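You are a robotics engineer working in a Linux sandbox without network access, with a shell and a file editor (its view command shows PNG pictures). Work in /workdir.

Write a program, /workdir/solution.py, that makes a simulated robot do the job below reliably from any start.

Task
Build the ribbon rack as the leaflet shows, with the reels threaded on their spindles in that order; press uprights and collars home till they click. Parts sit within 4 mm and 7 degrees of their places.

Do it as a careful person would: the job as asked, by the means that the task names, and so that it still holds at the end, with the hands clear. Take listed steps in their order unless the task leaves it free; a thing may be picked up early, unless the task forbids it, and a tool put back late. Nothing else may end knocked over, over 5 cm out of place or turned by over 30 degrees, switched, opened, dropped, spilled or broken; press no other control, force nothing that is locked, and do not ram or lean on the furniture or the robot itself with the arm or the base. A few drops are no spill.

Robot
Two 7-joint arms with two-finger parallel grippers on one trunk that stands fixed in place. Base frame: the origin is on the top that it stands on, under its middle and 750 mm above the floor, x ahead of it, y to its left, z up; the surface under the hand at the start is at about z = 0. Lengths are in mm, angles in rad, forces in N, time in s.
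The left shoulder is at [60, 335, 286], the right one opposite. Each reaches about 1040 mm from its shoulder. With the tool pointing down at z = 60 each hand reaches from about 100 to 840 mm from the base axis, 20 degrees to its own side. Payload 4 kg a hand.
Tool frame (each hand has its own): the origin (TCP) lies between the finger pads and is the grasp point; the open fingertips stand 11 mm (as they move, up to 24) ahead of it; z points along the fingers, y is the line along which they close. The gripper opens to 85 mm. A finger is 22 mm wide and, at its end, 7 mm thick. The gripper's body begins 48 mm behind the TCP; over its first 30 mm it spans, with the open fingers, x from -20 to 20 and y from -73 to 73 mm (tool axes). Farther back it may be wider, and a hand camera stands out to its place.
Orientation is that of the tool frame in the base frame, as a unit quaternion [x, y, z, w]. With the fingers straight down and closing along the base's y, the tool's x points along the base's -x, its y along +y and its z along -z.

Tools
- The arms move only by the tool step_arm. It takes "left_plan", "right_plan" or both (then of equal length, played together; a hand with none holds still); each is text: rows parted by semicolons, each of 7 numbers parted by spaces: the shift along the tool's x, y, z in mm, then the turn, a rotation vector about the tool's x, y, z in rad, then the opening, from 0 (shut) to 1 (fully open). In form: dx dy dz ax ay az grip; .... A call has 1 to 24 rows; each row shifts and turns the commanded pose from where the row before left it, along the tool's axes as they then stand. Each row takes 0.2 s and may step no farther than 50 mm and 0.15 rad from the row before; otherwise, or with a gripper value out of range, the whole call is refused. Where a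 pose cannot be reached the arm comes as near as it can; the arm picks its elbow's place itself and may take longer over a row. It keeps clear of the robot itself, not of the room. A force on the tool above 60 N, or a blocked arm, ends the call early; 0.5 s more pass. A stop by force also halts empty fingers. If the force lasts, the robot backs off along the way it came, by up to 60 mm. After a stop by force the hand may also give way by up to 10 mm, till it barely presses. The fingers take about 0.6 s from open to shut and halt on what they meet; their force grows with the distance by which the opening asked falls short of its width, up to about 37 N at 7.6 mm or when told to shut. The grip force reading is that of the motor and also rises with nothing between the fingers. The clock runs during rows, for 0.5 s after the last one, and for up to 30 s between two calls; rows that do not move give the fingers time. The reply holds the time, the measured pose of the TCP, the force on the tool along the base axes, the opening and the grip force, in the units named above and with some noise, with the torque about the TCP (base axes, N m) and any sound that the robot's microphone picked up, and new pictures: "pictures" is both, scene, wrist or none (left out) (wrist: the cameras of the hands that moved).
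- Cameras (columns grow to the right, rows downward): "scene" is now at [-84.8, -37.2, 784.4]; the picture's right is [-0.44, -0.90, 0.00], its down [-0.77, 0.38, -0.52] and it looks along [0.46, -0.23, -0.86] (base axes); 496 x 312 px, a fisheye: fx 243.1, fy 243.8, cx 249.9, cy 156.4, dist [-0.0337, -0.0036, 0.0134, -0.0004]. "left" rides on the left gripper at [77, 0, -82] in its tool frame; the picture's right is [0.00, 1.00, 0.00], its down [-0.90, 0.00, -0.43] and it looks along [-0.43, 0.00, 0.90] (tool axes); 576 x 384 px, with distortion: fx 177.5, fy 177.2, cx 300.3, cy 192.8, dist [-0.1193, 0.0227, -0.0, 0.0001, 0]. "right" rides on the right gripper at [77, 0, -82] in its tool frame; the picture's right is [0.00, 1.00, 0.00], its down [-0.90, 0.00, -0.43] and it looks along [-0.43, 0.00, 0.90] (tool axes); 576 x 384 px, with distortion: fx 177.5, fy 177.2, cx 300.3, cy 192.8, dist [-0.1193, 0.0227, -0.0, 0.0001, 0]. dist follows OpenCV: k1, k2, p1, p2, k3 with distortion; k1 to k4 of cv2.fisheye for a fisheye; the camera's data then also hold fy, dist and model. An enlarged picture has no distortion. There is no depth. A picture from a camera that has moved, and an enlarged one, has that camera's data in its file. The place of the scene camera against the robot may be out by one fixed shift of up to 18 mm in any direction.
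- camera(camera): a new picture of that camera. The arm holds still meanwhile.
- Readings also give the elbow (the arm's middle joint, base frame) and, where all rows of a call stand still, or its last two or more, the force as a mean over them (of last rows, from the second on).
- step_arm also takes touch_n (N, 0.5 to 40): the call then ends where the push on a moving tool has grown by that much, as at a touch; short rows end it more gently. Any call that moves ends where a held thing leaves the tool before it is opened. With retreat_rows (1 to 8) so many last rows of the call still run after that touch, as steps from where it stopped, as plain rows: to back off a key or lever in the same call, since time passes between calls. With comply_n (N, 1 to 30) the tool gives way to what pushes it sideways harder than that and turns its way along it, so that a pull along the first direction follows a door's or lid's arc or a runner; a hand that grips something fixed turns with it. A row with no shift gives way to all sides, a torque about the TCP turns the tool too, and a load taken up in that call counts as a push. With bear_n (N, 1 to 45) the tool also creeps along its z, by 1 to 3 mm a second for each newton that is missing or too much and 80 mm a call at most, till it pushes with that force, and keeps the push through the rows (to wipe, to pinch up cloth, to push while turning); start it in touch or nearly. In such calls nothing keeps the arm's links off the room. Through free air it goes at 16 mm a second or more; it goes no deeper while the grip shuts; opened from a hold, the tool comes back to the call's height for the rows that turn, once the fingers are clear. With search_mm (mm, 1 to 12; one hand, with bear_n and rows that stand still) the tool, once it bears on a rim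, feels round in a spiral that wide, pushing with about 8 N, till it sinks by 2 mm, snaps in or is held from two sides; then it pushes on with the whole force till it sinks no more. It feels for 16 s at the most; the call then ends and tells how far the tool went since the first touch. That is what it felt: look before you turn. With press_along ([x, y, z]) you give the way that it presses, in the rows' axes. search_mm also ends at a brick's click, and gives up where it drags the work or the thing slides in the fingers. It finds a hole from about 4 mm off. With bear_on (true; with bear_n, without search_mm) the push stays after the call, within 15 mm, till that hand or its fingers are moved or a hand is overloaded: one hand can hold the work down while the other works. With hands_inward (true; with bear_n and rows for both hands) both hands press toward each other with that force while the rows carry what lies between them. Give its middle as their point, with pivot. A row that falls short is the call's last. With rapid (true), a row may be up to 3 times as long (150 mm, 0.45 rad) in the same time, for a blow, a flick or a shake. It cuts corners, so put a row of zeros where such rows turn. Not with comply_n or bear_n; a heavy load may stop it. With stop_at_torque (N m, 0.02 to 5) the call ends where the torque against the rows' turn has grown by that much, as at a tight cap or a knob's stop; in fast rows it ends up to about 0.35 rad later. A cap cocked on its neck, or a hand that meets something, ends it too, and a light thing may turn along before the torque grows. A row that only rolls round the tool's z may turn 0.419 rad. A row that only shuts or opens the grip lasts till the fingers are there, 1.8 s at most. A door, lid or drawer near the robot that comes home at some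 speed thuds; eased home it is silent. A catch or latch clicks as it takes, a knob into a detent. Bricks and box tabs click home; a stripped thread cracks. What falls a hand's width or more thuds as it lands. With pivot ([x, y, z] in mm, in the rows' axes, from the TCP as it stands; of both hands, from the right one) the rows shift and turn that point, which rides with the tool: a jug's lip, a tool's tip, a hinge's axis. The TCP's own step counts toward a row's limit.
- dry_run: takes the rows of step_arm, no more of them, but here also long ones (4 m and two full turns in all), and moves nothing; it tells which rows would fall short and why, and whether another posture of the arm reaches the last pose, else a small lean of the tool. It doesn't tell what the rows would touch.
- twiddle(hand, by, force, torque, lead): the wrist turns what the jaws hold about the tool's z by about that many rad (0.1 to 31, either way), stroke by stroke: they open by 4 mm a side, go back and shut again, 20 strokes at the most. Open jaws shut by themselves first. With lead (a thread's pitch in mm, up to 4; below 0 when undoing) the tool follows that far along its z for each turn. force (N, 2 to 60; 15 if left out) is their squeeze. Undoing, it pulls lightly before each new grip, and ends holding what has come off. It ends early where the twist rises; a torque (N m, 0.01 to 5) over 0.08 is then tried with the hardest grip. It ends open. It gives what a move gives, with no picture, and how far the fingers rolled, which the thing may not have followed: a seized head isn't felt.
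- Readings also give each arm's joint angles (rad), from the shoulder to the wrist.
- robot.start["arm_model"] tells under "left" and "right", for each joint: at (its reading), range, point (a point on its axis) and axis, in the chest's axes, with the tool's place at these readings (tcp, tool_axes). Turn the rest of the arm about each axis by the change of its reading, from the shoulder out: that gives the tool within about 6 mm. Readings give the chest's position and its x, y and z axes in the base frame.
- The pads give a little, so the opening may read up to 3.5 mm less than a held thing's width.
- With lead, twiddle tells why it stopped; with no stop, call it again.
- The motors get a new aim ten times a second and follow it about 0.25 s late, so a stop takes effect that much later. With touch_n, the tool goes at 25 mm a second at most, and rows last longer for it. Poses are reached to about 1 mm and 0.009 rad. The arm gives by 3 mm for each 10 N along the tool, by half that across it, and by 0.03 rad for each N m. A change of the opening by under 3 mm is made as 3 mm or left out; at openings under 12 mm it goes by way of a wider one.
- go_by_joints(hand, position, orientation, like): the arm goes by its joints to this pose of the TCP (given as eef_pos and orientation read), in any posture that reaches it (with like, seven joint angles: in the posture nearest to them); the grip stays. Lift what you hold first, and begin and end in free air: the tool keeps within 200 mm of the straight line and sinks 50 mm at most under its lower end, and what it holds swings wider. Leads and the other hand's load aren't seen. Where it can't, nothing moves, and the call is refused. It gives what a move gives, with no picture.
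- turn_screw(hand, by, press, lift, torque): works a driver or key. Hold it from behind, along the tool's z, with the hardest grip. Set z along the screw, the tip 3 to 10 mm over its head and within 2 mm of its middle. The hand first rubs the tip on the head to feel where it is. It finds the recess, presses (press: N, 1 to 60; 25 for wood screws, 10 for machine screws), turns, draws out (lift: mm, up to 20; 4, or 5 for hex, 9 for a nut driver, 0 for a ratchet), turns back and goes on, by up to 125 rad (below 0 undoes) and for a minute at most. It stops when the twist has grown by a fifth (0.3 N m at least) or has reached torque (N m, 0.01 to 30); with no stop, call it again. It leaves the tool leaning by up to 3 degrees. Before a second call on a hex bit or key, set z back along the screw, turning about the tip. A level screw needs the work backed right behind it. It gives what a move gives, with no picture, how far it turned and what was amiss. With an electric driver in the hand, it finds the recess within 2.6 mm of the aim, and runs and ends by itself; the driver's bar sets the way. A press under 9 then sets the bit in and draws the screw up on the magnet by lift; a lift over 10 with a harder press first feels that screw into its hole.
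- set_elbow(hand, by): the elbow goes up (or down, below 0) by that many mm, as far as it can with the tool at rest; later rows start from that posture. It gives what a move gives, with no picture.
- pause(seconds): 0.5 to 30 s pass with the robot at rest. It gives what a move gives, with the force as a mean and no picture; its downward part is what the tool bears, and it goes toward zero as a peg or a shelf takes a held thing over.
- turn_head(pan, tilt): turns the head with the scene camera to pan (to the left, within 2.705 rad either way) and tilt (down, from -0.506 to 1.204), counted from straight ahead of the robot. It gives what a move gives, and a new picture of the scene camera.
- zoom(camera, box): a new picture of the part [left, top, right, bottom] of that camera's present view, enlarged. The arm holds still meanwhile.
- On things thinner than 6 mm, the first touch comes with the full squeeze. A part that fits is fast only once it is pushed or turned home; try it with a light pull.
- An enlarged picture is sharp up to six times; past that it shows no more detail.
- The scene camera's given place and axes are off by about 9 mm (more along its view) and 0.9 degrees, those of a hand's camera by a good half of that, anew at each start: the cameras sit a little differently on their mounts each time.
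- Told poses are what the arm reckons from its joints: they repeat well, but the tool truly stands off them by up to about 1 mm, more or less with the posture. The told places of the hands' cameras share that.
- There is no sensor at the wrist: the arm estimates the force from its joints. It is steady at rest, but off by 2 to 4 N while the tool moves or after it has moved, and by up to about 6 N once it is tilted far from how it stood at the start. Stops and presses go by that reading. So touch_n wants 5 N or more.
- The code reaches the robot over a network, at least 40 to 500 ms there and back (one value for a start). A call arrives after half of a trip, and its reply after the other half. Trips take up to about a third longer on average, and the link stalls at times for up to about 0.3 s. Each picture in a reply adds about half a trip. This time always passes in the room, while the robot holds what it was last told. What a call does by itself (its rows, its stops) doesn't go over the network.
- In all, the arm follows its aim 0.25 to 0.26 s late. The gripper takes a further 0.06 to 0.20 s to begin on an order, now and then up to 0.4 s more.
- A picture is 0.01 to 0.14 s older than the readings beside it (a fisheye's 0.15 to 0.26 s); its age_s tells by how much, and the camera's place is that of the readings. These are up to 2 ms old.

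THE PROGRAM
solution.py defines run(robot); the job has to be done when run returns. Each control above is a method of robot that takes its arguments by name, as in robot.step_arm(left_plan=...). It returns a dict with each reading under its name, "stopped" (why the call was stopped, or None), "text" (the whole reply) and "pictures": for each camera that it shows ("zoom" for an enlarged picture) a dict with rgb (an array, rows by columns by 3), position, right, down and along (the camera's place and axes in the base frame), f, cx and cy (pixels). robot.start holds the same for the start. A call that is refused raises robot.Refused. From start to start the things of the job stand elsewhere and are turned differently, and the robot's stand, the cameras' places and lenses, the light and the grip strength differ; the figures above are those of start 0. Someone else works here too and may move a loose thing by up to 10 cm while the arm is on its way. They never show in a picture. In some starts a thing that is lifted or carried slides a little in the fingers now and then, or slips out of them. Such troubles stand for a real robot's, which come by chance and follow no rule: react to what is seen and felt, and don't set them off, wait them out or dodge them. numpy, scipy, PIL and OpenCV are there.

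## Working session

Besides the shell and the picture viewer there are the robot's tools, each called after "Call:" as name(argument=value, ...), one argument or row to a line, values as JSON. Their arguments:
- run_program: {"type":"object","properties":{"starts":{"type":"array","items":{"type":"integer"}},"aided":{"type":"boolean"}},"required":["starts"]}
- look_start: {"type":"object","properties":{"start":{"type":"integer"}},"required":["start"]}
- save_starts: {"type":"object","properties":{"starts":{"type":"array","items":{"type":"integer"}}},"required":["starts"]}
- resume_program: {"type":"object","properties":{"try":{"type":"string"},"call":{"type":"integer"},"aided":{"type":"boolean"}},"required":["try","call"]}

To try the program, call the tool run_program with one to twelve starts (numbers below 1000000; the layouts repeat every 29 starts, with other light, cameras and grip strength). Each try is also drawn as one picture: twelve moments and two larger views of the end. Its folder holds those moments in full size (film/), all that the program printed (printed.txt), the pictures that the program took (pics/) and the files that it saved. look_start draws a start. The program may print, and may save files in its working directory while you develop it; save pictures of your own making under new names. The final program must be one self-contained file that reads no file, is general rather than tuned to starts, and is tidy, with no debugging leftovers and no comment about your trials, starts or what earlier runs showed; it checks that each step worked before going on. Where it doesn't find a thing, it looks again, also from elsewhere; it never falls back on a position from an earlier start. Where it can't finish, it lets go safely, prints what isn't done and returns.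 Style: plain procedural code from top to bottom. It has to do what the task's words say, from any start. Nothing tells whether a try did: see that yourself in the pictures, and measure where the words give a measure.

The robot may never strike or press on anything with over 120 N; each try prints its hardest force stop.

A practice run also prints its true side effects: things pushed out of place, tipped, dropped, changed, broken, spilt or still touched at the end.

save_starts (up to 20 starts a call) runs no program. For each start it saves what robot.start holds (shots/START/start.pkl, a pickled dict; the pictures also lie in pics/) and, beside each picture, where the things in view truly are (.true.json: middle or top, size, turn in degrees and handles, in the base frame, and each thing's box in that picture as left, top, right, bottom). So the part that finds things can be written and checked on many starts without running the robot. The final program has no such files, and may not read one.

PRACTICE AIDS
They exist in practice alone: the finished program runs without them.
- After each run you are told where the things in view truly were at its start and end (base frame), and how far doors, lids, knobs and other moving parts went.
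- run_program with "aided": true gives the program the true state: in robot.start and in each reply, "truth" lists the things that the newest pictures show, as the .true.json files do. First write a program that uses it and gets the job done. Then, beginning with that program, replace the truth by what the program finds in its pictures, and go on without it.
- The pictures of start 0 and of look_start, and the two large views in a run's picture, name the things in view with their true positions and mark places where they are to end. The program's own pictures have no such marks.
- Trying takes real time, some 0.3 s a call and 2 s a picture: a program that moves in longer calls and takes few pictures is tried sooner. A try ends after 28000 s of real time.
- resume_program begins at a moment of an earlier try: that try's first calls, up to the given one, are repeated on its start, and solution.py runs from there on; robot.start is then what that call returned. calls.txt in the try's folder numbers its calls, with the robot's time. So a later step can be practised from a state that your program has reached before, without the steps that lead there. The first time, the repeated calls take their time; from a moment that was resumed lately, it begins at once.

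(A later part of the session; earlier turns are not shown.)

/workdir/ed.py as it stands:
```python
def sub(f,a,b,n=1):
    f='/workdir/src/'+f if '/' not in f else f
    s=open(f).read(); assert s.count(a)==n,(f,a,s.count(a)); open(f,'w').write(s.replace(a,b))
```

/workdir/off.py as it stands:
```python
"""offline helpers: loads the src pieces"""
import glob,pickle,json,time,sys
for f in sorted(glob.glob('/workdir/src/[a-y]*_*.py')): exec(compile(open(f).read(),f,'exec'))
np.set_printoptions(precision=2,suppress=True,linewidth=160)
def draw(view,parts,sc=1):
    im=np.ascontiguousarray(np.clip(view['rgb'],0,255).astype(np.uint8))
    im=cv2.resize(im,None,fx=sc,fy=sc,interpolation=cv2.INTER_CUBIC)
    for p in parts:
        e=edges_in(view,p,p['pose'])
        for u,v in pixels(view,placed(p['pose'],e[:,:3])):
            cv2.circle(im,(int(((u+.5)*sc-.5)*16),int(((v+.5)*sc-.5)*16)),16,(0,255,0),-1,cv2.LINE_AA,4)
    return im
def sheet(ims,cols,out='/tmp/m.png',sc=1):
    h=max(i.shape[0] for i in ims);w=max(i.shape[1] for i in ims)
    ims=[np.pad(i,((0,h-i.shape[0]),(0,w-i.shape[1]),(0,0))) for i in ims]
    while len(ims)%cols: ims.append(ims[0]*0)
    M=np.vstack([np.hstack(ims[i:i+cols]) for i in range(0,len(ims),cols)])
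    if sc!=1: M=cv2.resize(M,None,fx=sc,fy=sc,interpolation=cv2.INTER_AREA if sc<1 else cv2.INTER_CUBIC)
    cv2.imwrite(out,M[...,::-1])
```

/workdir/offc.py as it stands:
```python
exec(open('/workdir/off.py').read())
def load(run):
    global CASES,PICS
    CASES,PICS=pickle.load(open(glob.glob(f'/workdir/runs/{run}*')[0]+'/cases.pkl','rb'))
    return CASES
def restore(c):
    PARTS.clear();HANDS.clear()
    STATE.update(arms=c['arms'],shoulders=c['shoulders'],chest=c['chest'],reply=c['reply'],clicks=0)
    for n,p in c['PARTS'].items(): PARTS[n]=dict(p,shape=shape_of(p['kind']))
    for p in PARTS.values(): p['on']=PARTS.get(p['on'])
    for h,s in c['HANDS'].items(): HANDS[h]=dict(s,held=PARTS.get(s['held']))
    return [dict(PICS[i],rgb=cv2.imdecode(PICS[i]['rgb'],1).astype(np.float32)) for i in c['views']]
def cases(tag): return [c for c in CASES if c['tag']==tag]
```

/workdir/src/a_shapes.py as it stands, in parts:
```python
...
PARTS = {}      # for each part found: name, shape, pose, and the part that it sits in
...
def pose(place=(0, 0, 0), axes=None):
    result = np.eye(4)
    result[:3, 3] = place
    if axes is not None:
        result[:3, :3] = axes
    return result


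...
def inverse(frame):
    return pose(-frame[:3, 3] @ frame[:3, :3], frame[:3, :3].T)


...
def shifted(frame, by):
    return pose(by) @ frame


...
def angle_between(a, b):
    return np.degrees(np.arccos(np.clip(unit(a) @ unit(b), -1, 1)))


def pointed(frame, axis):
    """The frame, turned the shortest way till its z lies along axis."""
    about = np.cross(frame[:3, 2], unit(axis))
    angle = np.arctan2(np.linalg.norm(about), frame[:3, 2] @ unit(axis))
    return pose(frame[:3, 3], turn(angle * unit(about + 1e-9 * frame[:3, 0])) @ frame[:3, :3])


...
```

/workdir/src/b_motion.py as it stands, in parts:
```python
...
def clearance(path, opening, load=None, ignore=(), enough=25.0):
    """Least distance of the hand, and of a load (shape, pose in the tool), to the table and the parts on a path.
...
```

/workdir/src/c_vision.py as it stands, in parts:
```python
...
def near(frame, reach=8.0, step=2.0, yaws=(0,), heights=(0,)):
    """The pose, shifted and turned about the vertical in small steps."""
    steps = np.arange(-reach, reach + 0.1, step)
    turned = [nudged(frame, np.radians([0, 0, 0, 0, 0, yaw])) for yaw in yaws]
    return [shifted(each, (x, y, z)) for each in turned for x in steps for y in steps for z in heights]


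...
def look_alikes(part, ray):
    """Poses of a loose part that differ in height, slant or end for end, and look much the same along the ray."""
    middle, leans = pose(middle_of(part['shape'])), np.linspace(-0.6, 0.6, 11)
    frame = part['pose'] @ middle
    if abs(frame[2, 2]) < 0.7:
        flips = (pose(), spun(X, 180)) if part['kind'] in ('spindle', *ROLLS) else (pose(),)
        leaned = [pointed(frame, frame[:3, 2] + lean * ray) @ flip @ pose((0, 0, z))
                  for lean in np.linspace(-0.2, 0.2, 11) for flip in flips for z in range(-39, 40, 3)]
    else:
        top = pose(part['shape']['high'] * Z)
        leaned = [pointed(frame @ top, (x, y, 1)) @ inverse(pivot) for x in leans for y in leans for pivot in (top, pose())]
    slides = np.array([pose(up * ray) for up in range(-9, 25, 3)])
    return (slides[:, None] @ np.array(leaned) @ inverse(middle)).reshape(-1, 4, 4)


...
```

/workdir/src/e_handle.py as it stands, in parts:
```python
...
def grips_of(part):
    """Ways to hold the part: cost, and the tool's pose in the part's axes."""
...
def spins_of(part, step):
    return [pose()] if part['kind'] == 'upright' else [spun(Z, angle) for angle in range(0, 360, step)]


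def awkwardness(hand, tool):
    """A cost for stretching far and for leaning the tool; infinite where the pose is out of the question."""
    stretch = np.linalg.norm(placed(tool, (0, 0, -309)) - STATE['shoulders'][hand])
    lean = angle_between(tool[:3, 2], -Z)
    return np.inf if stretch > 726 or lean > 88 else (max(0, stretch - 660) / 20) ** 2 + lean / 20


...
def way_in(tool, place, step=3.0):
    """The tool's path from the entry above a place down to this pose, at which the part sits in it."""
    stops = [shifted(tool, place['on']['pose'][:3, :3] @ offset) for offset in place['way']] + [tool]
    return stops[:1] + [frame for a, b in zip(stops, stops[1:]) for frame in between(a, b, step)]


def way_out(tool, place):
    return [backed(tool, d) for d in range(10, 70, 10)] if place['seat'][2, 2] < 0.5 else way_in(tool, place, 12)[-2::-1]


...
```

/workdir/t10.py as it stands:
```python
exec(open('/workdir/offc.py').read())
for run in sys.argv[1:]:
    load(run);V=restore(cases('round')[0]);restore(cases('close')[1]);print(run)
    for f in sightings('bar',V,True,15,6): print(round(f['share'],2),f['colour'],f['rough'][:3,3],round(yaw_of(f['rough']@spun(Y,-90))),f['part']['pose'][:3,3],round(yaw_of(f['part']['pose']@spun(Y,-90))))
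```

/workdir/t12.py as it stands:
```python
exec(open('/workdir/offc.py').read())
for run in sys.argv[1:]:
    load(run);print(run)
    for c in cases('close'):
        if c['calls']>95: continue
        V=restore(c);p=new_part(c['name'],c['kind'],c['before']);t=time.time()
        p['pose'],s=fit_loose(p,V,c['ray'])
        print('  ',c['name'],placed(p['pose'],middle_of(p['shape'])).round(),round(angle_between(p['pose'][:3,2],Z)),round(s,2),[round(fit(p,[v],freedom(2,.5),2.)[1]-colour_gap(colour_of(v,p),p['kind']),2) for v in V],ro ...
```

```bash
cd /workdir; python3 - <<'EOF'
exec(open('/workdir/ed.py').read())
sub('c_vision.py','''        leaned = [pointed(frame, frame[:3, 2] + lean * ray) @ flip @ pose((0, 0, z))
                  for lean in np.linspace(-0.2, 0.2, 11) for flip in flips for z in range(-39, 40, 3)]
''','''        turned = [pointed(each, each[:3, 2] + lean * ray) @ flip for each in near(frame, 0, 1, range(-6, 7, 3))
                  for lean in np.linspace(-0.18, 0.18, 7) for flip in flips]
        leaned = [each @ pose((0, 0, z)) for each in turned for z in range(-36, 37, 3)]
''')
sub('c_vision.py',"for up in range(-9, 25, 3)])","for up in range(-8, 25, 4)])")
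EOF
(python3 t12.py 018_start3 018_start6 018_start11 > /tmp/a.txt & python3 t12.py 018_start4 018_start12 018_start18 > /tmp/b.txt; wait; cat /tmp/a.txt /tmp/b.txt | sed 's/np.float64//g; s/[()]//g' | grep -v "collar 1"); python3 t10.py 018_start6 018_start11 | cut -c1-100 | grep -E " 0\.[5-7][0-9]* +0\.[0-9 ]*\]"
```

```text
018_start3
   bar [ 686. -295.   12.] 86 0.78 [0.83, 0.78] 1.0
   collar 2 [ 688. -347.    9.] 18 0.89 [0.85, 0.82] 0.5
   collar 2 [ 302. -532.   36.] 40 0.44 [0.21, 0.22] 0.5
018_start6
   spindle 1 [ 694. -426.   16.] 98 0.81 [0.71, 0.79] 0.9
   bar [ 651. -410.   23.] 90 0.75 [0.78, 0.64] 0.7
   collar 2 [ 571. -315.   12.] 3 0.92 [0.91, 0.88] 0.5
018_start11
   spindle 1 [ 601. -400.   15.] 90 0.84 [0.86, 0.81] 0.9
   bar [ 676. -106.    9.] 90 0.67 [0.64, 0.56] 0.7
   collar 2 [ 555. -103.   14.] 4 0.92 [0.91, 0.91] 0.5
018_start4
   spindle 1 [ 407. -461.   12.] 95 0.89 [0.87, 0.81] 1.2
   bar [ 606. -334.   19.] 88 0.79 [0.82, 0.74] 0.8
   collar 2 [ 570. -215.   13.] 4 0.95 [0.87, 0.87] 0.5
018_start12
   spindle 1 [ 695. -340.   15.] 99 0.9 [0.83, 0.86] 1.0
   bar [ 580. -407.   18.] 82 0.82 [0.84, 0.7] 0.6
   collar 2 [ 570. -214.   13.] 3 0.96 [0.86, 0.9] 0.5
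018_start18
   spindle 1 [ 609. -330.   16.] 94 0.74 [0.91, 0.66] 1.0
   spindle 2 [ 505. -220.   29.] 91 0.83 [0.85, 0.79] 1.0
   bar [ 690. -354.   10.] 87 0.77 [0.85, 0.68] 0.6
   collar 2 [ 570. -280.   13.] 3 0.8 [0.91, 0.88] 0.4
0.79 [36.19  0.66  0.48] [ 652.98 -383.     15.  ] 87 [ 652.35 -410.24   20.19] 90
0.77 [34.12  0.72  0.38] [ 650.21 -430.36   15.  ] 96 [ 646.49 -410.58   25.23] 92
0.71 [36.74  0.61  0.37] [ 696.65 -130.68   15.  ] 129 [ 679.56 -131.78   43.78] 135
0.85 [39.76  0.67  0.46] [660.65 -91.68  15.  ] 129 [ 679.04 -114.29   25.43] 134
```

```bash
cd /workdir; cat > t11.py <<'EOF'
exec(open('/workdir/offc.py').read())
for run,name in (('018_start3','orange'),('018_start11','orange'),('018_start11','red')):
    load(run);c=[c for c in cases('grip') if c['name']==name][0];restore(c)
    part=PARTS[name];place=dict(c['place'],on=PARTS[c['place']['on']]);g=grips_of(part)[0][1]
    print(run,name,inverse(place['on']['pose'])@PARTS['red']['pose'][:,3],angle_between(PARTS['red']['pose'][:3,2],place['on']['pose'][:3,2]))
    for spin in spins_of(part,15):
        tool=place['on']['pose']@place['seat']@spin@g
        a=awkwardness('left',tool),awkwardness('left',shifted(tool,place['way'][0][2]*Z))
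        if max(a)<1e9:
            P=dict(PARTS);r={}
            for n,p in P.items():
                if n==name: continue
                PARTS.clear();PARTS[n]=p;v=min(clearance([tool]+way_out(tool,place)[::2],59,None,[],7),clearance(way_in(tool,place,12),54,None,[],7))
                if v<7:r[n]=round(v,1)
            PARTS.clear();PARTS.update(P);print('  ',round(np.degrees(np.arctan2(-tool[1,2],-tool[0,2]))),np.round(a,1),r)
EOF
python3 t11.py | sed 's/np.float64//g; s/[()]//g'
```

```text
018_start3 orange [-1.17 -0.49 31.28  1.  ] 0.2159476320669281
   95 [1.3 1.3] {'spindle 1': 6.6, 'spindle 2': -0.9, 'red': 1.1}
   110 [1.3 1.3] {'spindle 1': 6.5, 'spindle 2': -3.3, 'red': 1.6}
   125 [1.3 1.3] {'spindle 1': 6.6, 'spindle 2': -4.1, 'red': 1.7}
   140 [1.3 1.3] {'spindle 1': 6.6, 'spindle 2': -3.6, 'red': 1.3}
   155 [1.3 1.3] {'spindle 1': 6.5, 'spindle 2': -3.4, 'red': 1.3}
   170 [1.3 1.9] {'spindle 1': 6.6, 'spindle 2': -4.2, 'red': 1.3}
   -175 [3.3 7.2] {'spindle 1': 6.6, 'spindle 2': -2.6, 'red': 1.3}
   65 [2.5 5.8] {'spindle 1': 6.5, 'spindle 2': -4.2, 'red': 1.1}
   80 [1.3 1.6] {'spindle 1': 6.6, 'spindle 2': -3.7, 'red': 1.1}
018_start11 orange [-1.87  0.93 31.66  1.  ] 0.09888583915379968
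   134 [1.4 1.4] {'spindle 2': -1.7, 'red': 0.9, 'spindle 1': 6.6}
   149 [1.4 1.4] {'spindle 2': -3.3, 'red': 0.9, 'spindle 1': 6.5}
   164 [1.4 1.4] {'spindle 2': -4.8, 'red': 0.9, 'spindle 1': 6.6}
   179 [1.4 1.4] {'spindle 2': -3.4, 'red': 0.9, 'spindle 1': 6.6}
   -166 [1.7 4.1] {'spindle 2': -4.1, 'red': 0.9, 'spindle 1': 6.5}
   60 [3.9 8.2] {'spindle 2': -4.5, 'red': 0.8, 'spindle 1': 6.5}
   75 [1.4 2. ] {'spindle 2': -3.4, 'red': 0.8, 'spindle 1': 6.6}
   90 [1.4 1.4] {'spindle 2': -3.1, 'red': 1.1, 'spindle 1': 6.6}
   105 [1.4 1.4] {'spindle 2': -4.1, 'red': 2.0, 'spindle 1': 6.5}
   120 [1.4 1.4] {'spindle 2': -3.6, 'red': 1.7, 'spindle 1': 6.6}
018_start11 red [485.02  26.63  20.98   1.  ] 3.212669764366163
   134 [1.4 1.4] {'spindle 2': -2.0, 'spindle 1': 6.4}
   149 [1.4 1.4] {'spindle 2': -4.3, 'spindle 1': 6.4}
   163 [1.4 1.4] {'spindle 2': -3.6, 'spindle 1': 6.4}
   178 [1.4 1.4] {'spindle 2': -2.6, 'spindle 1': 6.4}
   -168 [1.4 3.2] {'spindle 2': -3.9, 'spindle 1': 6.4}
   -153 [ 6.  11.7] {'spindle 2': -3.9, 'spindle 1': 6.4}
   62 [3.  6.8] {'spindle 2': -4.3, 'spindle 1': 6.4}
   77 [1.4 1.7] {'spindle 2': -3.4, 'spindle 1': 6.4}
   91 [1.4 1.4] {'spindle 2': -3.7, 'spindle 1': 6.4}
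   106 [1.4 1.4] {'spindle 2': -4.0, 'spindle 1': 6.4}
   120 [1.4 1.4] {'spindle 2': -3.1, 'spindle 1': 6.4}
```

```bash
cd /workdir; ls; wc -l src/*.py; cat src/a_shapes.py
```

```text
dev.py
dev0.py
ed.py
ex.py
kin.py
lg.sh
lib0.py
m1.py
m2.py
meas.py
meas2.py
mk.py
mont.py
off.py
offc.py
pics
runs
sh.py
sh2.py
shots
showshots.py
sim.py
solution.py
src
start0
t1.py
t10.py
t11.py
t12.py
t2.py
t3.py
t4.py
t5.py
t6.py
t7.py
t8.py
t9.py
tab.py
  343 src/a_shapes.py
  227 src/b_motion.py
  274 src/c_vision.py
   71 src/d_look.py
  116 src/da_survey.py
  111 src/db_search.py
  120 src/e_handle.py
  202 src/f_steps.py
  108 src/g_main.py
   83 src/z_dev.py
 1655 total
"""Builds the ribbon rack of the leaflet.

Every part has a model (convex pieces and edges). The hand cameras find the parts, the models are fitted
to the pictures, and grips and paths are chosen so that hand and arm keep clear of all that is known.
Lengths are in mm. Poses are 4 x 4 matrices in the base frame. Round parts have their axis along z.
"""
from functools import lru_cache

import cv2
import numpy as np
from scipy.optimize import least_squares, linear_sum_assignment
from scipy.spatial import ConvexHull
from scipy.spatial.transform import Rotation

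# The leaflet. Rack axes: x to the right as seen from the brass rule, y to the back, z up.
UPPER_REELS = ('red', 'orange', 'yellow', 'green', 'blue')      # from the flange on, which lies to the left
LOWER_REELS = ('purple', 'pink', 'white', 'teal')
ROLLS = {'upper roll': UPPER_REELS, 'lower roll': LOWER_REELS}
COLOURS = {'red': (358, 0.63, 0.7), 'orange': (26, 0.72, 0.8), 'yellow': (48, 0.63, 0.88), 'green': (106, 0.39, 0.55),
           'blue': (220, 0.5, 0.62), 'purple': (283, 0.4, 0.6), 'pink': (350, 0.31, 0.88), 'white': (40, 0.06, 0.9),
           'teal': (173, 0.48, 0.56), 'collar': (35, 0.1, 0.3), 'spindle': (35, 0.42, 0.78), 'bar': (40, 0.68, 0.56)}
BASE_TOP, SLOT_X, SLOT_Y = 24.0, 65.8, 3.15
UPPER_NOTCH, LOWER_NOTCH, BAR_NOTCH = (51.0, 94.8), (-11.7, 44.8), (-58.5, 25.8)    # (y, z) of the axes
FLANGE_LOW, FLANGE_HIGH, SHOULDER, SPINDLE_TIP = 16.0, 21.0, 123.3, 149.0           # along the spindle

# The parts tray: two slots with the uprights, and a stand with a hole for each spindle.
MAT_TOP, HOLDER_TOP, STAND_TOP = 8.0, 21.0, 25.0
HOLDER_SLOTS = ((-35.0, 57.0), (-95.0, 57.0))
STAND_HOLES = ((35.0, 60.0), (95.0, 60.0))

UPRIGHT_OUTLINE = (
    (-75, 0), (-75, 34.3), (-71.8, 39.2), (-66.3, 39.2), (-63.2, 34.3), (-63.2, 21.8), (-53.8, 21.8),
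    (-53.8, 34.3), (-50.3, 39.2), (-45.3, 39.2), (-24.6, 58), (-19.4, 58), (-16.3, 53), (-16.3, 40.8),
    (-7.1, 40.8), (-7.1, 53), (-3.7, 58), (1.3, 58), (38.2, 108), (43.1, 108), (46.3, 103), (46.3, 90.8),
    (55.6, 90.8), (55.6, 103), (58.9, 108), (63.9, 108), (75, 93.4), (75, 0), (53.1, 0), (53.1, -12),
    (-46.9, -12), (-46.9, 0))

WORK_AREA = np.array(((20.0, -680.0), (820.0, 680.0)))
SPARE_OPENING, RELEASE_OPENING, LIFT, HIGH = 12.0, 5.0, 30.0, 345.0
GOOD_FIT = 0.65     # the share of a part's edges that a picture has to bear out

X, Y, Z = np.eye(3)
STATE = {}      # the robot, its last reply and its arm model
HANDS = {}      # for each hand: commanded pose, opening, held part, camera correction
PARTS = {}      # for each part found: name, shape, pose, and the part that it sits in
LOST = {}       # the parts that have to be looked for


class Trouble(Exception):
    """A step did not work out."""


# ---------------------------------------------------------------- poses

def turn(vector):
    return cv2.Rodrigues(np.array(vector, float))[0]


def turn_of(matrix):
    return Rotation.from_matrix(matrix).as_rotvec()


def pose(place=(0, 0, 0), axes=None):
    result = np.eye(4)
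    result[:3, 3] = place
    if axes is not None:
        result[:3, :3] = axes
    return result


def spun(axis, degrees):
    return pose(axes=turn(np.radians(degrees) * np.asarray(axis)))


def inverse(frame):
    return pose(-frame[:3, 3] @ frame[:3, :3], frame[:3, :3].T)


def placed(frame, points):
    return np.asarray(points, float) @ frame[:3, :3].T + frame[:3, 3]


def shifted(frame, by):
    return pose(by) @ frame


def unit(vector):
    return vector / (np.linalg.norm(vector, axis=-1, keepdims=True) + 1e-12)


def angle_between(a, b):
    return np.degrees(np.arccos(np.clip(unit(a) @ unit(b), -1, 1)))


def pointed(frame, axis):
    """The frame, turned the shortest way till its z lies along axis."""
    about = np.cross(frame[:3, 2], unit(axis))
    angle = np.arctan2(np.linalg.norm(about), frame[:3, 2] @ unit(axis))
    return pose(frame[:3, 3], turn(angle * unit(about + 1e-9 * frame[:3, 0])) @ frame[:3, :3])


def gap(a, b):
    """Distance and angle (degrees) between two poses."""
    return np.linalg.norm(a[:3, 3] - b[:3, 3]), np.degrees(np.linalg.norm(turn_of(a[:3, :3].T @ b[:3, :3])))


def yaw_of(frame):
    return np.degrees(np.arctan2(frame[1, 0], frame[0, 0]))


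def downward(yaw, pitch=0, roll=0):
    """Fingers down; at yaw 0 the camera is on the robot's side, and pitch swings the fingers towards it."""
    return spun(Z, yaw) @ spun(Y, 180 + pitch) @ spun(X, roll)


# ---------------------------------------------------------------- shapes

def block(x0, x1, y0, y1, z0, z1):
    return np.array([(x, y, z) for x in (x0, x1) for y in (y0, y1) for z in (z0, z1)], float)


def slab(outline, half):
    return np.array([(x, y, z) for x in (-half, half) for y, z in outline], float)


def ring(radius, z, count, middle=(0, 0)):
    """Edge samples of a circle: rows of place and direction."""
    t = np.arange(count) * 2 * np.pi / count
    return np.c_[middle[0] + radius * np.cos(t), middle[1] + radius * np.sin(t), z + 0 * t, -np.sin(t), np.cos(t), 0 * t]


def drum(radius, z0, z1):
    return np.vstack([ring(radius, z, 16)[:, :3] for z in (z0, z1)])


def line(a, b, spacing=5.0, margin=1.5):
    """Edge samples of a straight edge."""
    a, b = np.array(a, float), np.array(b, float)
    length = np.linalg.norm(b - a)
    count = max(1, round((length - 2 * margin) / spacing))
    along = margin + (np.arange(count) + 0.5) * (length - 2 * margin) / count
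    return np.c_[a + along[:, None] * unit(b - a), np.tile(unit(b - a), (count, 1))]


def rectangle(x0, x1, y0, y1, z, spacing=5.0, margin=1.5):
    corners = ((x0, y0, z), (x1, y0, z), (x1, y1, z), (x0, y1, z))
    return np.vstack([line(corners[i - 1], corners[i], spacing, margin) for i in range(4)])


def skin_of(corners, spacing):
    """Points spread over the surface of a convex piece."""
    points = []
    for a, b, c in corners[ConvexHull(corners).simplices]:
        n = int(max(np.linalg.norm(b - a), np.linalg.norm(c - a), np.linalg.norm(c - b)) / spacing * 1.5) + 1
        points += [a + (b - a) * i / n + (c - a) * j / n for i in range(n + 1) for j in range(n + 1 - i)]
    points = np.vstack([corners, points])
    return points[np.unique(np.round(points / spacing), axis=0, return_index=True)[1]]


def make_shape(pieces, edges=(), rods=(), spacing=5.0):
    """A shape: convex pieces as planes, points on its skin, sharp edges, and rods (radius, z0, z1) with outlines."""
    faces = [np.unique(np.round(ConvexHull(piece).equations, 5), axis=0) for piece in pieces]
    most = max(len(f) for f in faces)
    corners = np.vstack(pieces)
    return {'planes': np.array([np.vstack([f, np.repeat(f[:1], most - len(f), 0)]) for f in faces]),
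            'skin': np.vstack([skin_of(piece, spacing) for piece in pieces]) if spacing else corners,
            'edges': np.vstack([np.zeros((0, 6)), *edges]), 'rods': rods, 'pieces': pieces,
            'low': corners.min(0), 'high': corners.max(0)}


def turned_shape(rods, rings):
    return make_shape([drum(*rod) for rod in rods], [ring(*r) for r in rings], rods)


def reel_width(colour):
    return 20.0 if colour in UPPER_REELS else 25.0


def reel_seat(colour):
    """Where a reel belongs along its spindle."""
    reels = UPPER_REELS if colour in UPPER_REELS else LOWER_REELS
    return pose((0, 0, FLANGE_HIGH + (reels.index(colour) + 0.5) * reel_width(colour)))


def upright_seats():
    return [pose((x, 0, BASE_TOP)) for x in (-SLOT_X, SLOT_X)]


def stand_seats():
    return [pose((*hole, STAND_TOP - FLANGE_LOW)) for hole in STAND_HOLES]


def notch_seat(notch, middle):
    """Where a rod belongs in the rack: its axis points to the right, and this far along it is the rack's middle."""
    return pose((-middle, notch[0], BASE_TOP + notch[1])) @ spun(Y, 90)


@lru_cache(maxsize=None)
def shape_of(kind):
    if kind == 'base':
        slots = [rectangle(x - 6.6, x + 6.6, SLOT_Y - 50.5, SLOT_Y + 50.5, BASE_TOP, 4) for x in (-SLOT_X, SLOT_X)]
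        rule = line((-80, -76.8, BASE_TOP + 0.3), (80, -76.8, BASE_TOP + 0.3), 6)
        return make_shape([block(-92, 92, -88.2, 88.2, 0, BASE_TOP)],
                          [rectangle(-91.9, 91.9, -88.2, 88.2, BASE_TOP, 6, 8), *slots, rule], spacing=0)
    if kind == 'upright':
        o = UPRIGHT_OUTLINE
        pieces = [o[0:5] + ((-63.2, 0),), ((-63.2, 0), o[5], o[6], (-53.8, 0)),
                  ((-53.8, 0), *o[7:10], (-45.3, 0)), ((-45.3, 0), *o[9:13], (-16.3, 0)),
                  ((-16.3, 0), o[13], o[14], (-7.1, 0)), ((-7.1, 0), *o[15:18], (1.3, 0)),
                  ((1.3, 0), *o[17:21], (46.3, 0)), ((46.3, 0), o[21], o[22], (55.6, 0)),
                  ((55.6, 0), *o[23:28]), o[28:]]
        edges = [line((x, *o[i - 1]), (x, *o[i]), 5, 1) for x in (-6, 6) for i in range(len(o))]
        edges += [line((-6, *corner), (6, *corner), 2.5, 1) for corner in o[:28]]
        return make_shape([slab(piece, 6) for piece in pieces], edges, spacing=6)
    if kind == 'tray':
        cradles = [piece for x in (-50, 50) for piece in (block(x - 5, x + 5, -125, -95, 0, 20),
                                                          block(x - 5, x + 5, -120, -114.5, 0, 29),
                                                          block(x - 5, x + 5, -105.5, -100, 0, 29))]
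        return make_shape([block(-125, 125, -140, 140, 0, MAT_TOP), block(15, 115, 40, 80, 0, STAND_TOP),
                           block(-117, -13, -5, 125, 0, HOLDER_TOP), *cradles],
                          [rectangle(-125, 125, -140, 140, MAT_TOP, 10), rectangle(15, 115, 40, 80, STAND_TOP, 4),
                           *[ring(4.3, STAND_TOP, 14, hole) for hole in STAND_HOLES]], spacing=0)
    if kind == 'mat':
        return make_shape([block(-125, 125, -125, 125, 0, MAT_TOP)], [rectangle(-125, 125, -125, 125, MAT_TOP, 8)], spacing=0)
    if kind == 'leaflet':
        sides = [line((x, 0, 2), (x, 148, 262), 10) for x in (-211, 211)]
        return make_shape([slab(((-1, 0), (148, 262), (156, 262), (186, 0)), 211)],
                          [line((-211, 0, 2), (211, 0, 2), 10), *sides], spacing=0)
    if kind == 'spindle':
        return turned_shape(((4, 0, FLANGE_LOW), (16, FLANGE_LOW, FLANGE_HIGH), (5, FLANGE_HIGH, SHOULDER),
                             (4, SHOULDER, SPINDLE_TIP)),
                            ((3.5, 0, 14), (15.4, FLANGE_LOW, 32), (15.4, FLANGE_HIGH, 32),
                             (4, SPINDLE_TIP - 0.7, 18), (3.3, SPINDLE_TIP, 14)))
    if kind == 'bar':
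        return turned_shape(((7.6, -84, -75), (4, -75, 75), (7.6, 75, 84)),
                            [(7.3, z, 20) for z in (-84, -75, 75, 84)])
    if kind == 'collar':
        return turned_shape(((15.85, -5, 5),), [(r, z, n) for z in (-5, 5) for r, n in ((15.8, 36), (4.9, 16))])
    if kind == 'rack':
        return joined_shape([('base', pose())] + [('upright', seat) for seat in upright_seats()])
    if kind in ROLLS:
        return joined_shape([('spindle', pose()), ('collar', pose((0, 0, SHOULDER + 5)))],
                            [(colour, reel_seat(colour)) for colour in ROLLS[kind]])
    half = reel_width(kind) / 2
    return make_shape([drum(27.2, -half, half)], [ring(r, z, n) for z in (-half, half) for r, n in ((27, 48), (11, 24), (5.9, 16))])


def joined_shape(members, loose=()):
    """One shape out of several (kind, pose), none of them turned. Loose ones have too much play to go by their edges."""
    shapes = [(shape_of(kind), frame) for kind, frame in members]
    return make_shape([placed(frame, piece) for kind, frame in (*members, *loose) for piece in shape_of(kind)['pieces']],
                      [shape['edges'] + np.r_[frame[:3, 3], 0, 0, 0] for shape, frame in shapes],
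                      [(r, z0 + frame[2, 3], z1 + frame[2, 3]) for shape, frame in shapes for r, z0, z1 in shape['rods']],
                      spacing=6)


def fingertip(opening):
    """How far the fingertips stand ahead of the TCP."""
    return np.sqrt(57.5 ** 2 - (opening / 2 - 5.7) ** 2) - 33.5


@lru_cache(maxsize=None)
def hand_shape(opening):
    tip, half = fingertip(opening), opening / 2
    swing = np.arcsin(37 / 57.5) - np.arcsin((half - 5.7) / 57.5) - 0.12
    crank_y, crank_z = 30.6 + 31.7 * np.cos(swing), 31.7 * np.sin(swing) - 89
    pieces = []
    for side in ((1, 1, 1), (1, -1, 1)):
        pieces += [block(-11, 11, half, half + 7.5, tip - 38, tip) * side,
                   slab(((half + 7, tip - 6), (half + 12, tip - 6), (half + 14.5, tip - 13), (half + 14.5, tip - 40),
                         (half + 7, tip - 40)), 10) * side,
                   slab(((half + 1, tip - 38), (half + 14.5, tip - 38), (half + 29, tip - 45), (half + 33, tip - 51),
                         (crank_y + 7, crank_z), (crank_y + 2, crank_z - 7), (30, -98), (7, -86)), 19.5) * side]
    camera = np.array([(x, y, z) for y in (-14, 14) for x, z in ((64, -91), (85, -81), (99, -110), (76, -121))], float)
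    pieces += [block(-20, 20, -24, 24, -98, -48), drum(38, -200, -96), camera, block(30, 72, -8, 8, -130, -105),
               block(30, 79, -47, 47, -182, -129), block(-55, -30, -14, 14, -127, -81)]
    return make_shape(pieces, spacing=6)


def new_part(name, kind, frame, on=None):
    return {'name': name, 'kind': kind, 'shape': shape_of(kind), 'pose': frame, 'on': on}


def add_part(name, kind, frame, on=None):
    PARTS[name] = new_part(name, kind, frame, on)
    return PARTS[name]


def lose(part):
    LOST[part['name']] = PARTS.pop(part['name'], part)
    part.pop('hand', None)


def find(part, frame, on):
    PARTS[part['name']] = LOST.pop(part['name'])
    part.update(pose=frame, on=on)


def move_part(part, frame):
    """Gives the part a new pose, and takes along what sits in it."""
    for other in PARTS.values():
        if other['on'] is part:
            move_part(other, frame @ inverse(part['pose']) @ other['pose'])
    part['pose'] = frame


def middle_of(shape):
    return (shape['low'] + shape['high']) / 2


def is_small(part):
    return part['kind'] not in ('base', 'rack', 'tray', 'mat', 'leaflet')


def grip_width(part):
    return {'upright': 12.0, 'spindle': 10.0, 'bar': 8.0, 'collar': 31.5}.get(part['kind'], 54.0)


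def distances_to(part, points, reach=5.0):
    """The distance from each point to the part, as far as reach; below zero inside it."""
    shape, planes = part['shape'], part['shape']['planes']
    local = placed(inverse(part['pose']), points)
    close = ((local > shape['low'] - reach) & (local < shape['high'] + reach)).all(1)
    distances = np.full(len(local), float(reach))
    distances[close] = (planes[..., :3] @ local[close].T + planes[..., 3:]).max(1).min(0)
    return distances


def distance_to(part, points, reach=25.0):
    return distances_to(part, points, reach).min(initial=reach)


def hidden_by(shape, frame, points, eye, grow):
    """Which of the points the shape, grown by so much, hides from the eye."""
    planes, local = shape['planes'], inverse(frame)
    near = planes[..., :3] @ placed(local, points).T + planes[..., 3:] - grow
    far = planes[..., :3] @ placed(local, eye)[:, None] + planes[..., 3:] - grow
    cross = near / np.where(np.abs(near - far) < 1e-9, 1e-9, near - far)
    enter = np.where(near > 0, np.where(far > 0, 2, cross), 0).max(1)
    leave = np.where((far > 0) & (near <= 0), cross, 1).min(1)
    return (enter < leave).any(0)
```

```bash
cd /workdir; cat src/b_motion.py
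```

```text
# ---------------------------------------------------------------- the arms

def reading(hand, what):
    return np.array(STATE['reply'][f'{hand}_{what}'], float)


def tool_pose(hand):
    return pose(reading(hand, 'eef_pos'), Rotation.from_quat(reading(hand, 'orientation')).as_matrix())


def other_hand(hand):
    return 'left' if hand == 'right' else 'right'


def arm_at(hand, joints):
    """Tool pose, Jacobian and the joints' places for these joint angles."""
    model = STATE['arms'][hand]
    axes, shift, points, lines = np.eye(3), STATE['chest'], np.empty((7, 3)), np.empty((7, 3))
    for i, angle in enumerate(joints - model['at']):
        points[i], lines[i] = axes @ model['point'][i] + shift, axes @ model['axis'][i]
        axes = axes @ turn(model['axis'][i] * angle)
        shift = points[i] - axes @ model['point'][i]
    tool = pose(axes @ model['tcp'] + shift, axes @ model['tool_axes'].T)
    return tool, np.vstack([np.cross(lines, tool[:3, 3] - points).T, 300 * lines.T]), points


def follow(hand, joints, path):
    """The joint angles at the end of the path, taking least steps as the arm does; None where it would fall short."""
    low, high = STATE['arms'][hand]['range'].T
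    spare = np.array([0.1, 0.1, 0.1, 0.2, 0.1, 0.05, 0.08])
    low, high = np.minimum(low + spare, joints - 0.01), np.maximum(high - spare, joints + 0.01)
    for goal in path:
        for _ in range(8):
            tool, jacobian, points = arm_at(hand, joints)
            error = np.r_[goal[:3, 3] - tool[:3, 3], 300 * cv2.Rodrigues(goal[:3, :3] @ tool[:3, :3].T)[0].ravel()]
            if np.linalg.norm(error) < 3:
                break
            step = jacobian.T @ np.linalg.solve(jacobian @ jacobian.T + 4 * np.eye(6), error)
            joints = joints + step * min(1, 0.2 / np.abs(step).max())
        else:
            return None
        if (joints < low).any() or (joints > high).any() or not links_clear(hand, points):
            return None
    return joints


def links_clear(hand, points):
    """Whether upper arm, forearm and wrist keep off the table, the tall things and the trunk."""
    t = np.linspace(0, 1, 8)[:, None]
    links = np.vstack([points[a] + t * (points[b] - points[a]) for a, b in ((2, 3), (3, 5), (5, 6))])
    if links[:, 2].min() < 110 or np.hypot(links[:, 0] + 40, links[:, 1]).min() < 170:
        return False
    low = links[links[:, 2] < 340]
    return not len(low) or all(distance_to(part, low, 70) > 58 for part in PARTS.values()
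                               if part['shape']['high'][2] > 100 and 'hand' not in part)


def between(start, goal, step=20.0, degrees=6.0, round_turns=0):
    """Poses from start (left out) to goal on a straight line; round_turns adds whole turns about the tool's z."""
    swung = pointed(start, goal[:3, 2])
    swing = turn_of(swung[:3, :3] @ start[:3, :3].T)
    roll = np.radians(yaw_of(inverse(swung) @ goal)) + 2 * np.pi * round_turns
    way = goal[:3, 3] - start[:3, 3]
    count = int(max(np.linalg.norm(way) / step, np.degrees(np.hypot(roll, np.linalg.norm(swing))) / degrees)) + 1
    return [pose(start[:3, 3] + way * t, turn(swing * t) @ start[:3, :3] @ turn(roll * t * Z))
            for t in np.arange(1, count + 1) / count]


def clearance(path, opening, load=None, ignore=(), enough=25.0):
    """Least distance of the hand, and of a load (shape, pose in the tool), to the table and the parts on a path.

    Fingertips have to come close to what they pick from, so room above the table and the mats counts fourfold.
    """
    skin = hand_shape(round(opening))['skin']
    if load is not None:
        skin = np.vstack([skin, placed(load[1], load[0]['skin'])])
    path = np.array(path)
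    points = (skin @ path[:, :3, :3].transpose(0, 2, 1) + path[:, None, :3, 3]).reshape(-1, 3)
    least = min(enough, 4 * points[:, 2].min())
    for part in PARTS.values():
        if least > 0 and part['name'] not in ignore and 'hand' not in part:
            corners = outline_of(part)
            close = points[points[:, 2] < corners[:, 2].max() + least]
            close = close[((close[:, :2] > corners[:, :2].min(0) - least) & (close[:, :2] < corners[:, :2].max(0) + least)).all(1)]
            least = min(least, distance_to(part, close, least) * (4 if part['kind'] in ('mat', 'tray') else 1))
    return least


def load_of(hand):
    part = HANDS[hand]['held']
    return None if part is None else (part['shape'], part['in_hand'])


def grips(hand, part):
    return abs(reading(hand, 'gripper_width') + 1.5 - grip_width(part)) < 4.5


def take_reply(reply):
    STATE['reply'] = reply
    for hand, state in HANDS.items():
        if state['held'] is not None:
            state['held']['pose'] = tool_pose(hand) @ state['held']['in_hand']
    if any(line.startswith('heard') and ('snap' in line or 'click' in line) for line in reply['text'].splitlines()):
        STATE['clicks'] += 1
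    return reply['stopped']


def play(hand, path, **options):
    """Runs the poses as rows. Returns why it was stopped, or None."""
    state = HANDS[hand]
    size = -(-len(path) // -(-len(path) // 24))
    for first in range(0, len(path), size):
        start, rows = state['aim'], []
        for frame in path[first:first + size]:
            step = move_between(state['aim'], frame).reshape(2, 3) @ state['axes']
            rows.append(' '.join(f'{v:.5f}' for v in (*step.ravel(), state['grip'])))
            state['aim'], state['axes'] = frame, state['axes'] @ turn(step[1])
        stopped = take_reply(STATE['robot'].step_arm(**{f'{hand}_plan': ';'.join(rows)}, **options))
        if stopped and 'touch_n' in options:
            way = unit(state['aim'][:3, 3] - start[:3, 3])
            state['aim'] = shifted(state['aim'], way * (way @ (reading(hand, 'eef_pos') - state['aim'][:3, 3])))
        elif stopped or 'out of reach' in STATE['reply']['text']:
            state['aim'], state['axes'], stopped = tool_pose(hand), tool_pose(hand)[:3, :3], stopped or 'out of reach'
        part = state['held']
        if part is not None and state['grip'] == 0 and not grips(hand, part):
            state['held'] = None
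            lose(part)
            raise Trouble(f"the {part['name']} slipped out")
        if stopped:
            return stopped
    return None


def wait(hand, rows=1):
    play(hand, [HANDS[hand]['aim']] * rows)


def set_opening(hand, opening):
    HANDS[hand]['grip'] = min(1.0, opening / 85)
    wait(hand, 3)
    return float(reading(hand, 'gripper_width'))


def go_straight(hand, goal, step=20.0):
    stopped = play(hand, between(HANDS[hand]['aim'], goal, step))
    if stopped:
        raise Trouble(f'the {hand} hand was stopped: {stopped}')


def rise(hand, by):
    """Goes straight up, as far as it can."""
    if by > 1:
        play(hand, between(HANDS[hand]['aim'], shifted(HANDS[hand]['aim'], by * Z)))


def go_exactly(hand, goal):
    """Goes straight to the goal, and makes up for what the arm falls short by."""
    go_straight(hand, goal)
    if gap(tool_pose(hand), goal)[0] > 0.7:
        HANDS[hand]['aim'] = tool_pose(hand)
        go_straight(hand, goal)


def feel_to(hand, goal, force=6.0, step=3.0):
    """Goes straight to the goal, or till the tool touches. Returns how much of the way is left."""
    way = unit(goal[:3, 3] - HANDS[hand]['aim'][:3, 3])
    step = max(step, min(10.0, gap(HANDS[hand]['aim'], goal)[0] / 23))
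    play(hand, between(HANDS[hand]['aim'], goal, step), touch_n=force)
    return way @ (goal[:3, 3] - reading(hand, 'eef_pos'))


def route(hand, joints, start, goal, opening, load):
    """A low free path up, across and down from start to goal, and the joint angles there; or None."""
    at_ends = clearance([start, goal], opening, load)
    lowest = max(start[2, 3], goal[2, 3])
    for round_turns in (0, 1, -1):
        if len(between(start, goal, 1e3, 10, round_turns)) > 38:
            continue
        for height in [None, *np.arange(lowest, max(lowest, 380) + 1, 25)]:
            first, second = (frame if height is None else shifted(frame, (height - frame[2, 3]) * Z) for frame in (start, goal))
            across = between(first, second, 28, 7.5, round_turns)
            if all(clearance(across[i::4], opening, load) > min(15, at_ends - 0.5) for i in range(min(4, len(across)))):
                path = [*between(start, first), *across, *between(second, goal)]
                path = [frame for before, frame in zip([start] + path, path) if max(gap(before, frame)) > 1e-3] or [goal]
                arrival = follow(hand, joints, path)
                if arrival is not None and clearance(path, opening, load) > min(5, at_ends - 1):
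                    return path, arrival
                if arrival is None and (height is not None and height > lowest + 60):
                    break
    return None


def opening_now(hand):
    state = HANDS[hand]
    return float(reading(hand, 'gripper_width')) if state['held'] is not None else 85 * state['grip']


def travel(hand, goal):
    """Goes to the goal through free air. Returns False, without moving, where there is no way."""
    state = HANDS[hand]
    found = route(hand, reading(hand, 'joint angles'), state['aim'], goal, opening_now(hand), load_of(hand))
    if found is None:
        return False
    stopped = play(hand, found[0])
    if stopped:
        raise Trouble(f'the {hand} hand was stopped: {stopped}')
    if gap(tool_pose(hand), goal)[0] > 1.2 or gap(tool_pose(hand), goal)[1] > 0.5:
        state['aim'] = tool_pose(hand)
        go_straight(hand, goal)
    return True


def park(hand):
    """Takes the hand aside, and gives the arm its usual posture again: elbow up and a little out."""
    state, side = HANDS[hand], 1 if hand == 'left' else -1
    goal = shifted(downward(side * 90), (440, side * 560, HIGH))
    if gap(state['aim'], goal)[0] < 5 or state['held'] is not None:
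        return
    if not travel(hand, goal) and not travel(hand, pointed(pose(goal[:3, 3], state['aim'][:3, :3]), -Z)):
        rise(hand, HIGH - state['aim'][2, 3])
    stopped = take_reply(STATE['robot'].go_by_joints(
        hand=hand, position=goal[:3, 3].tolist(), orientation=Rotation.from_matrix(goal[:3, :3]).as_quat().tolist(),
        like=[-1.15, 0.5, -0.85, 1.4, 0.38, 1.48, 1.75]))
    state['aim'] = tool_pose(hand) if stopped else goal
    state['axes'] = state['aim'][:3, :3]
    if stopped:
        raise Trouble(f'the {hand} arm was stopped: {stopped}')
```

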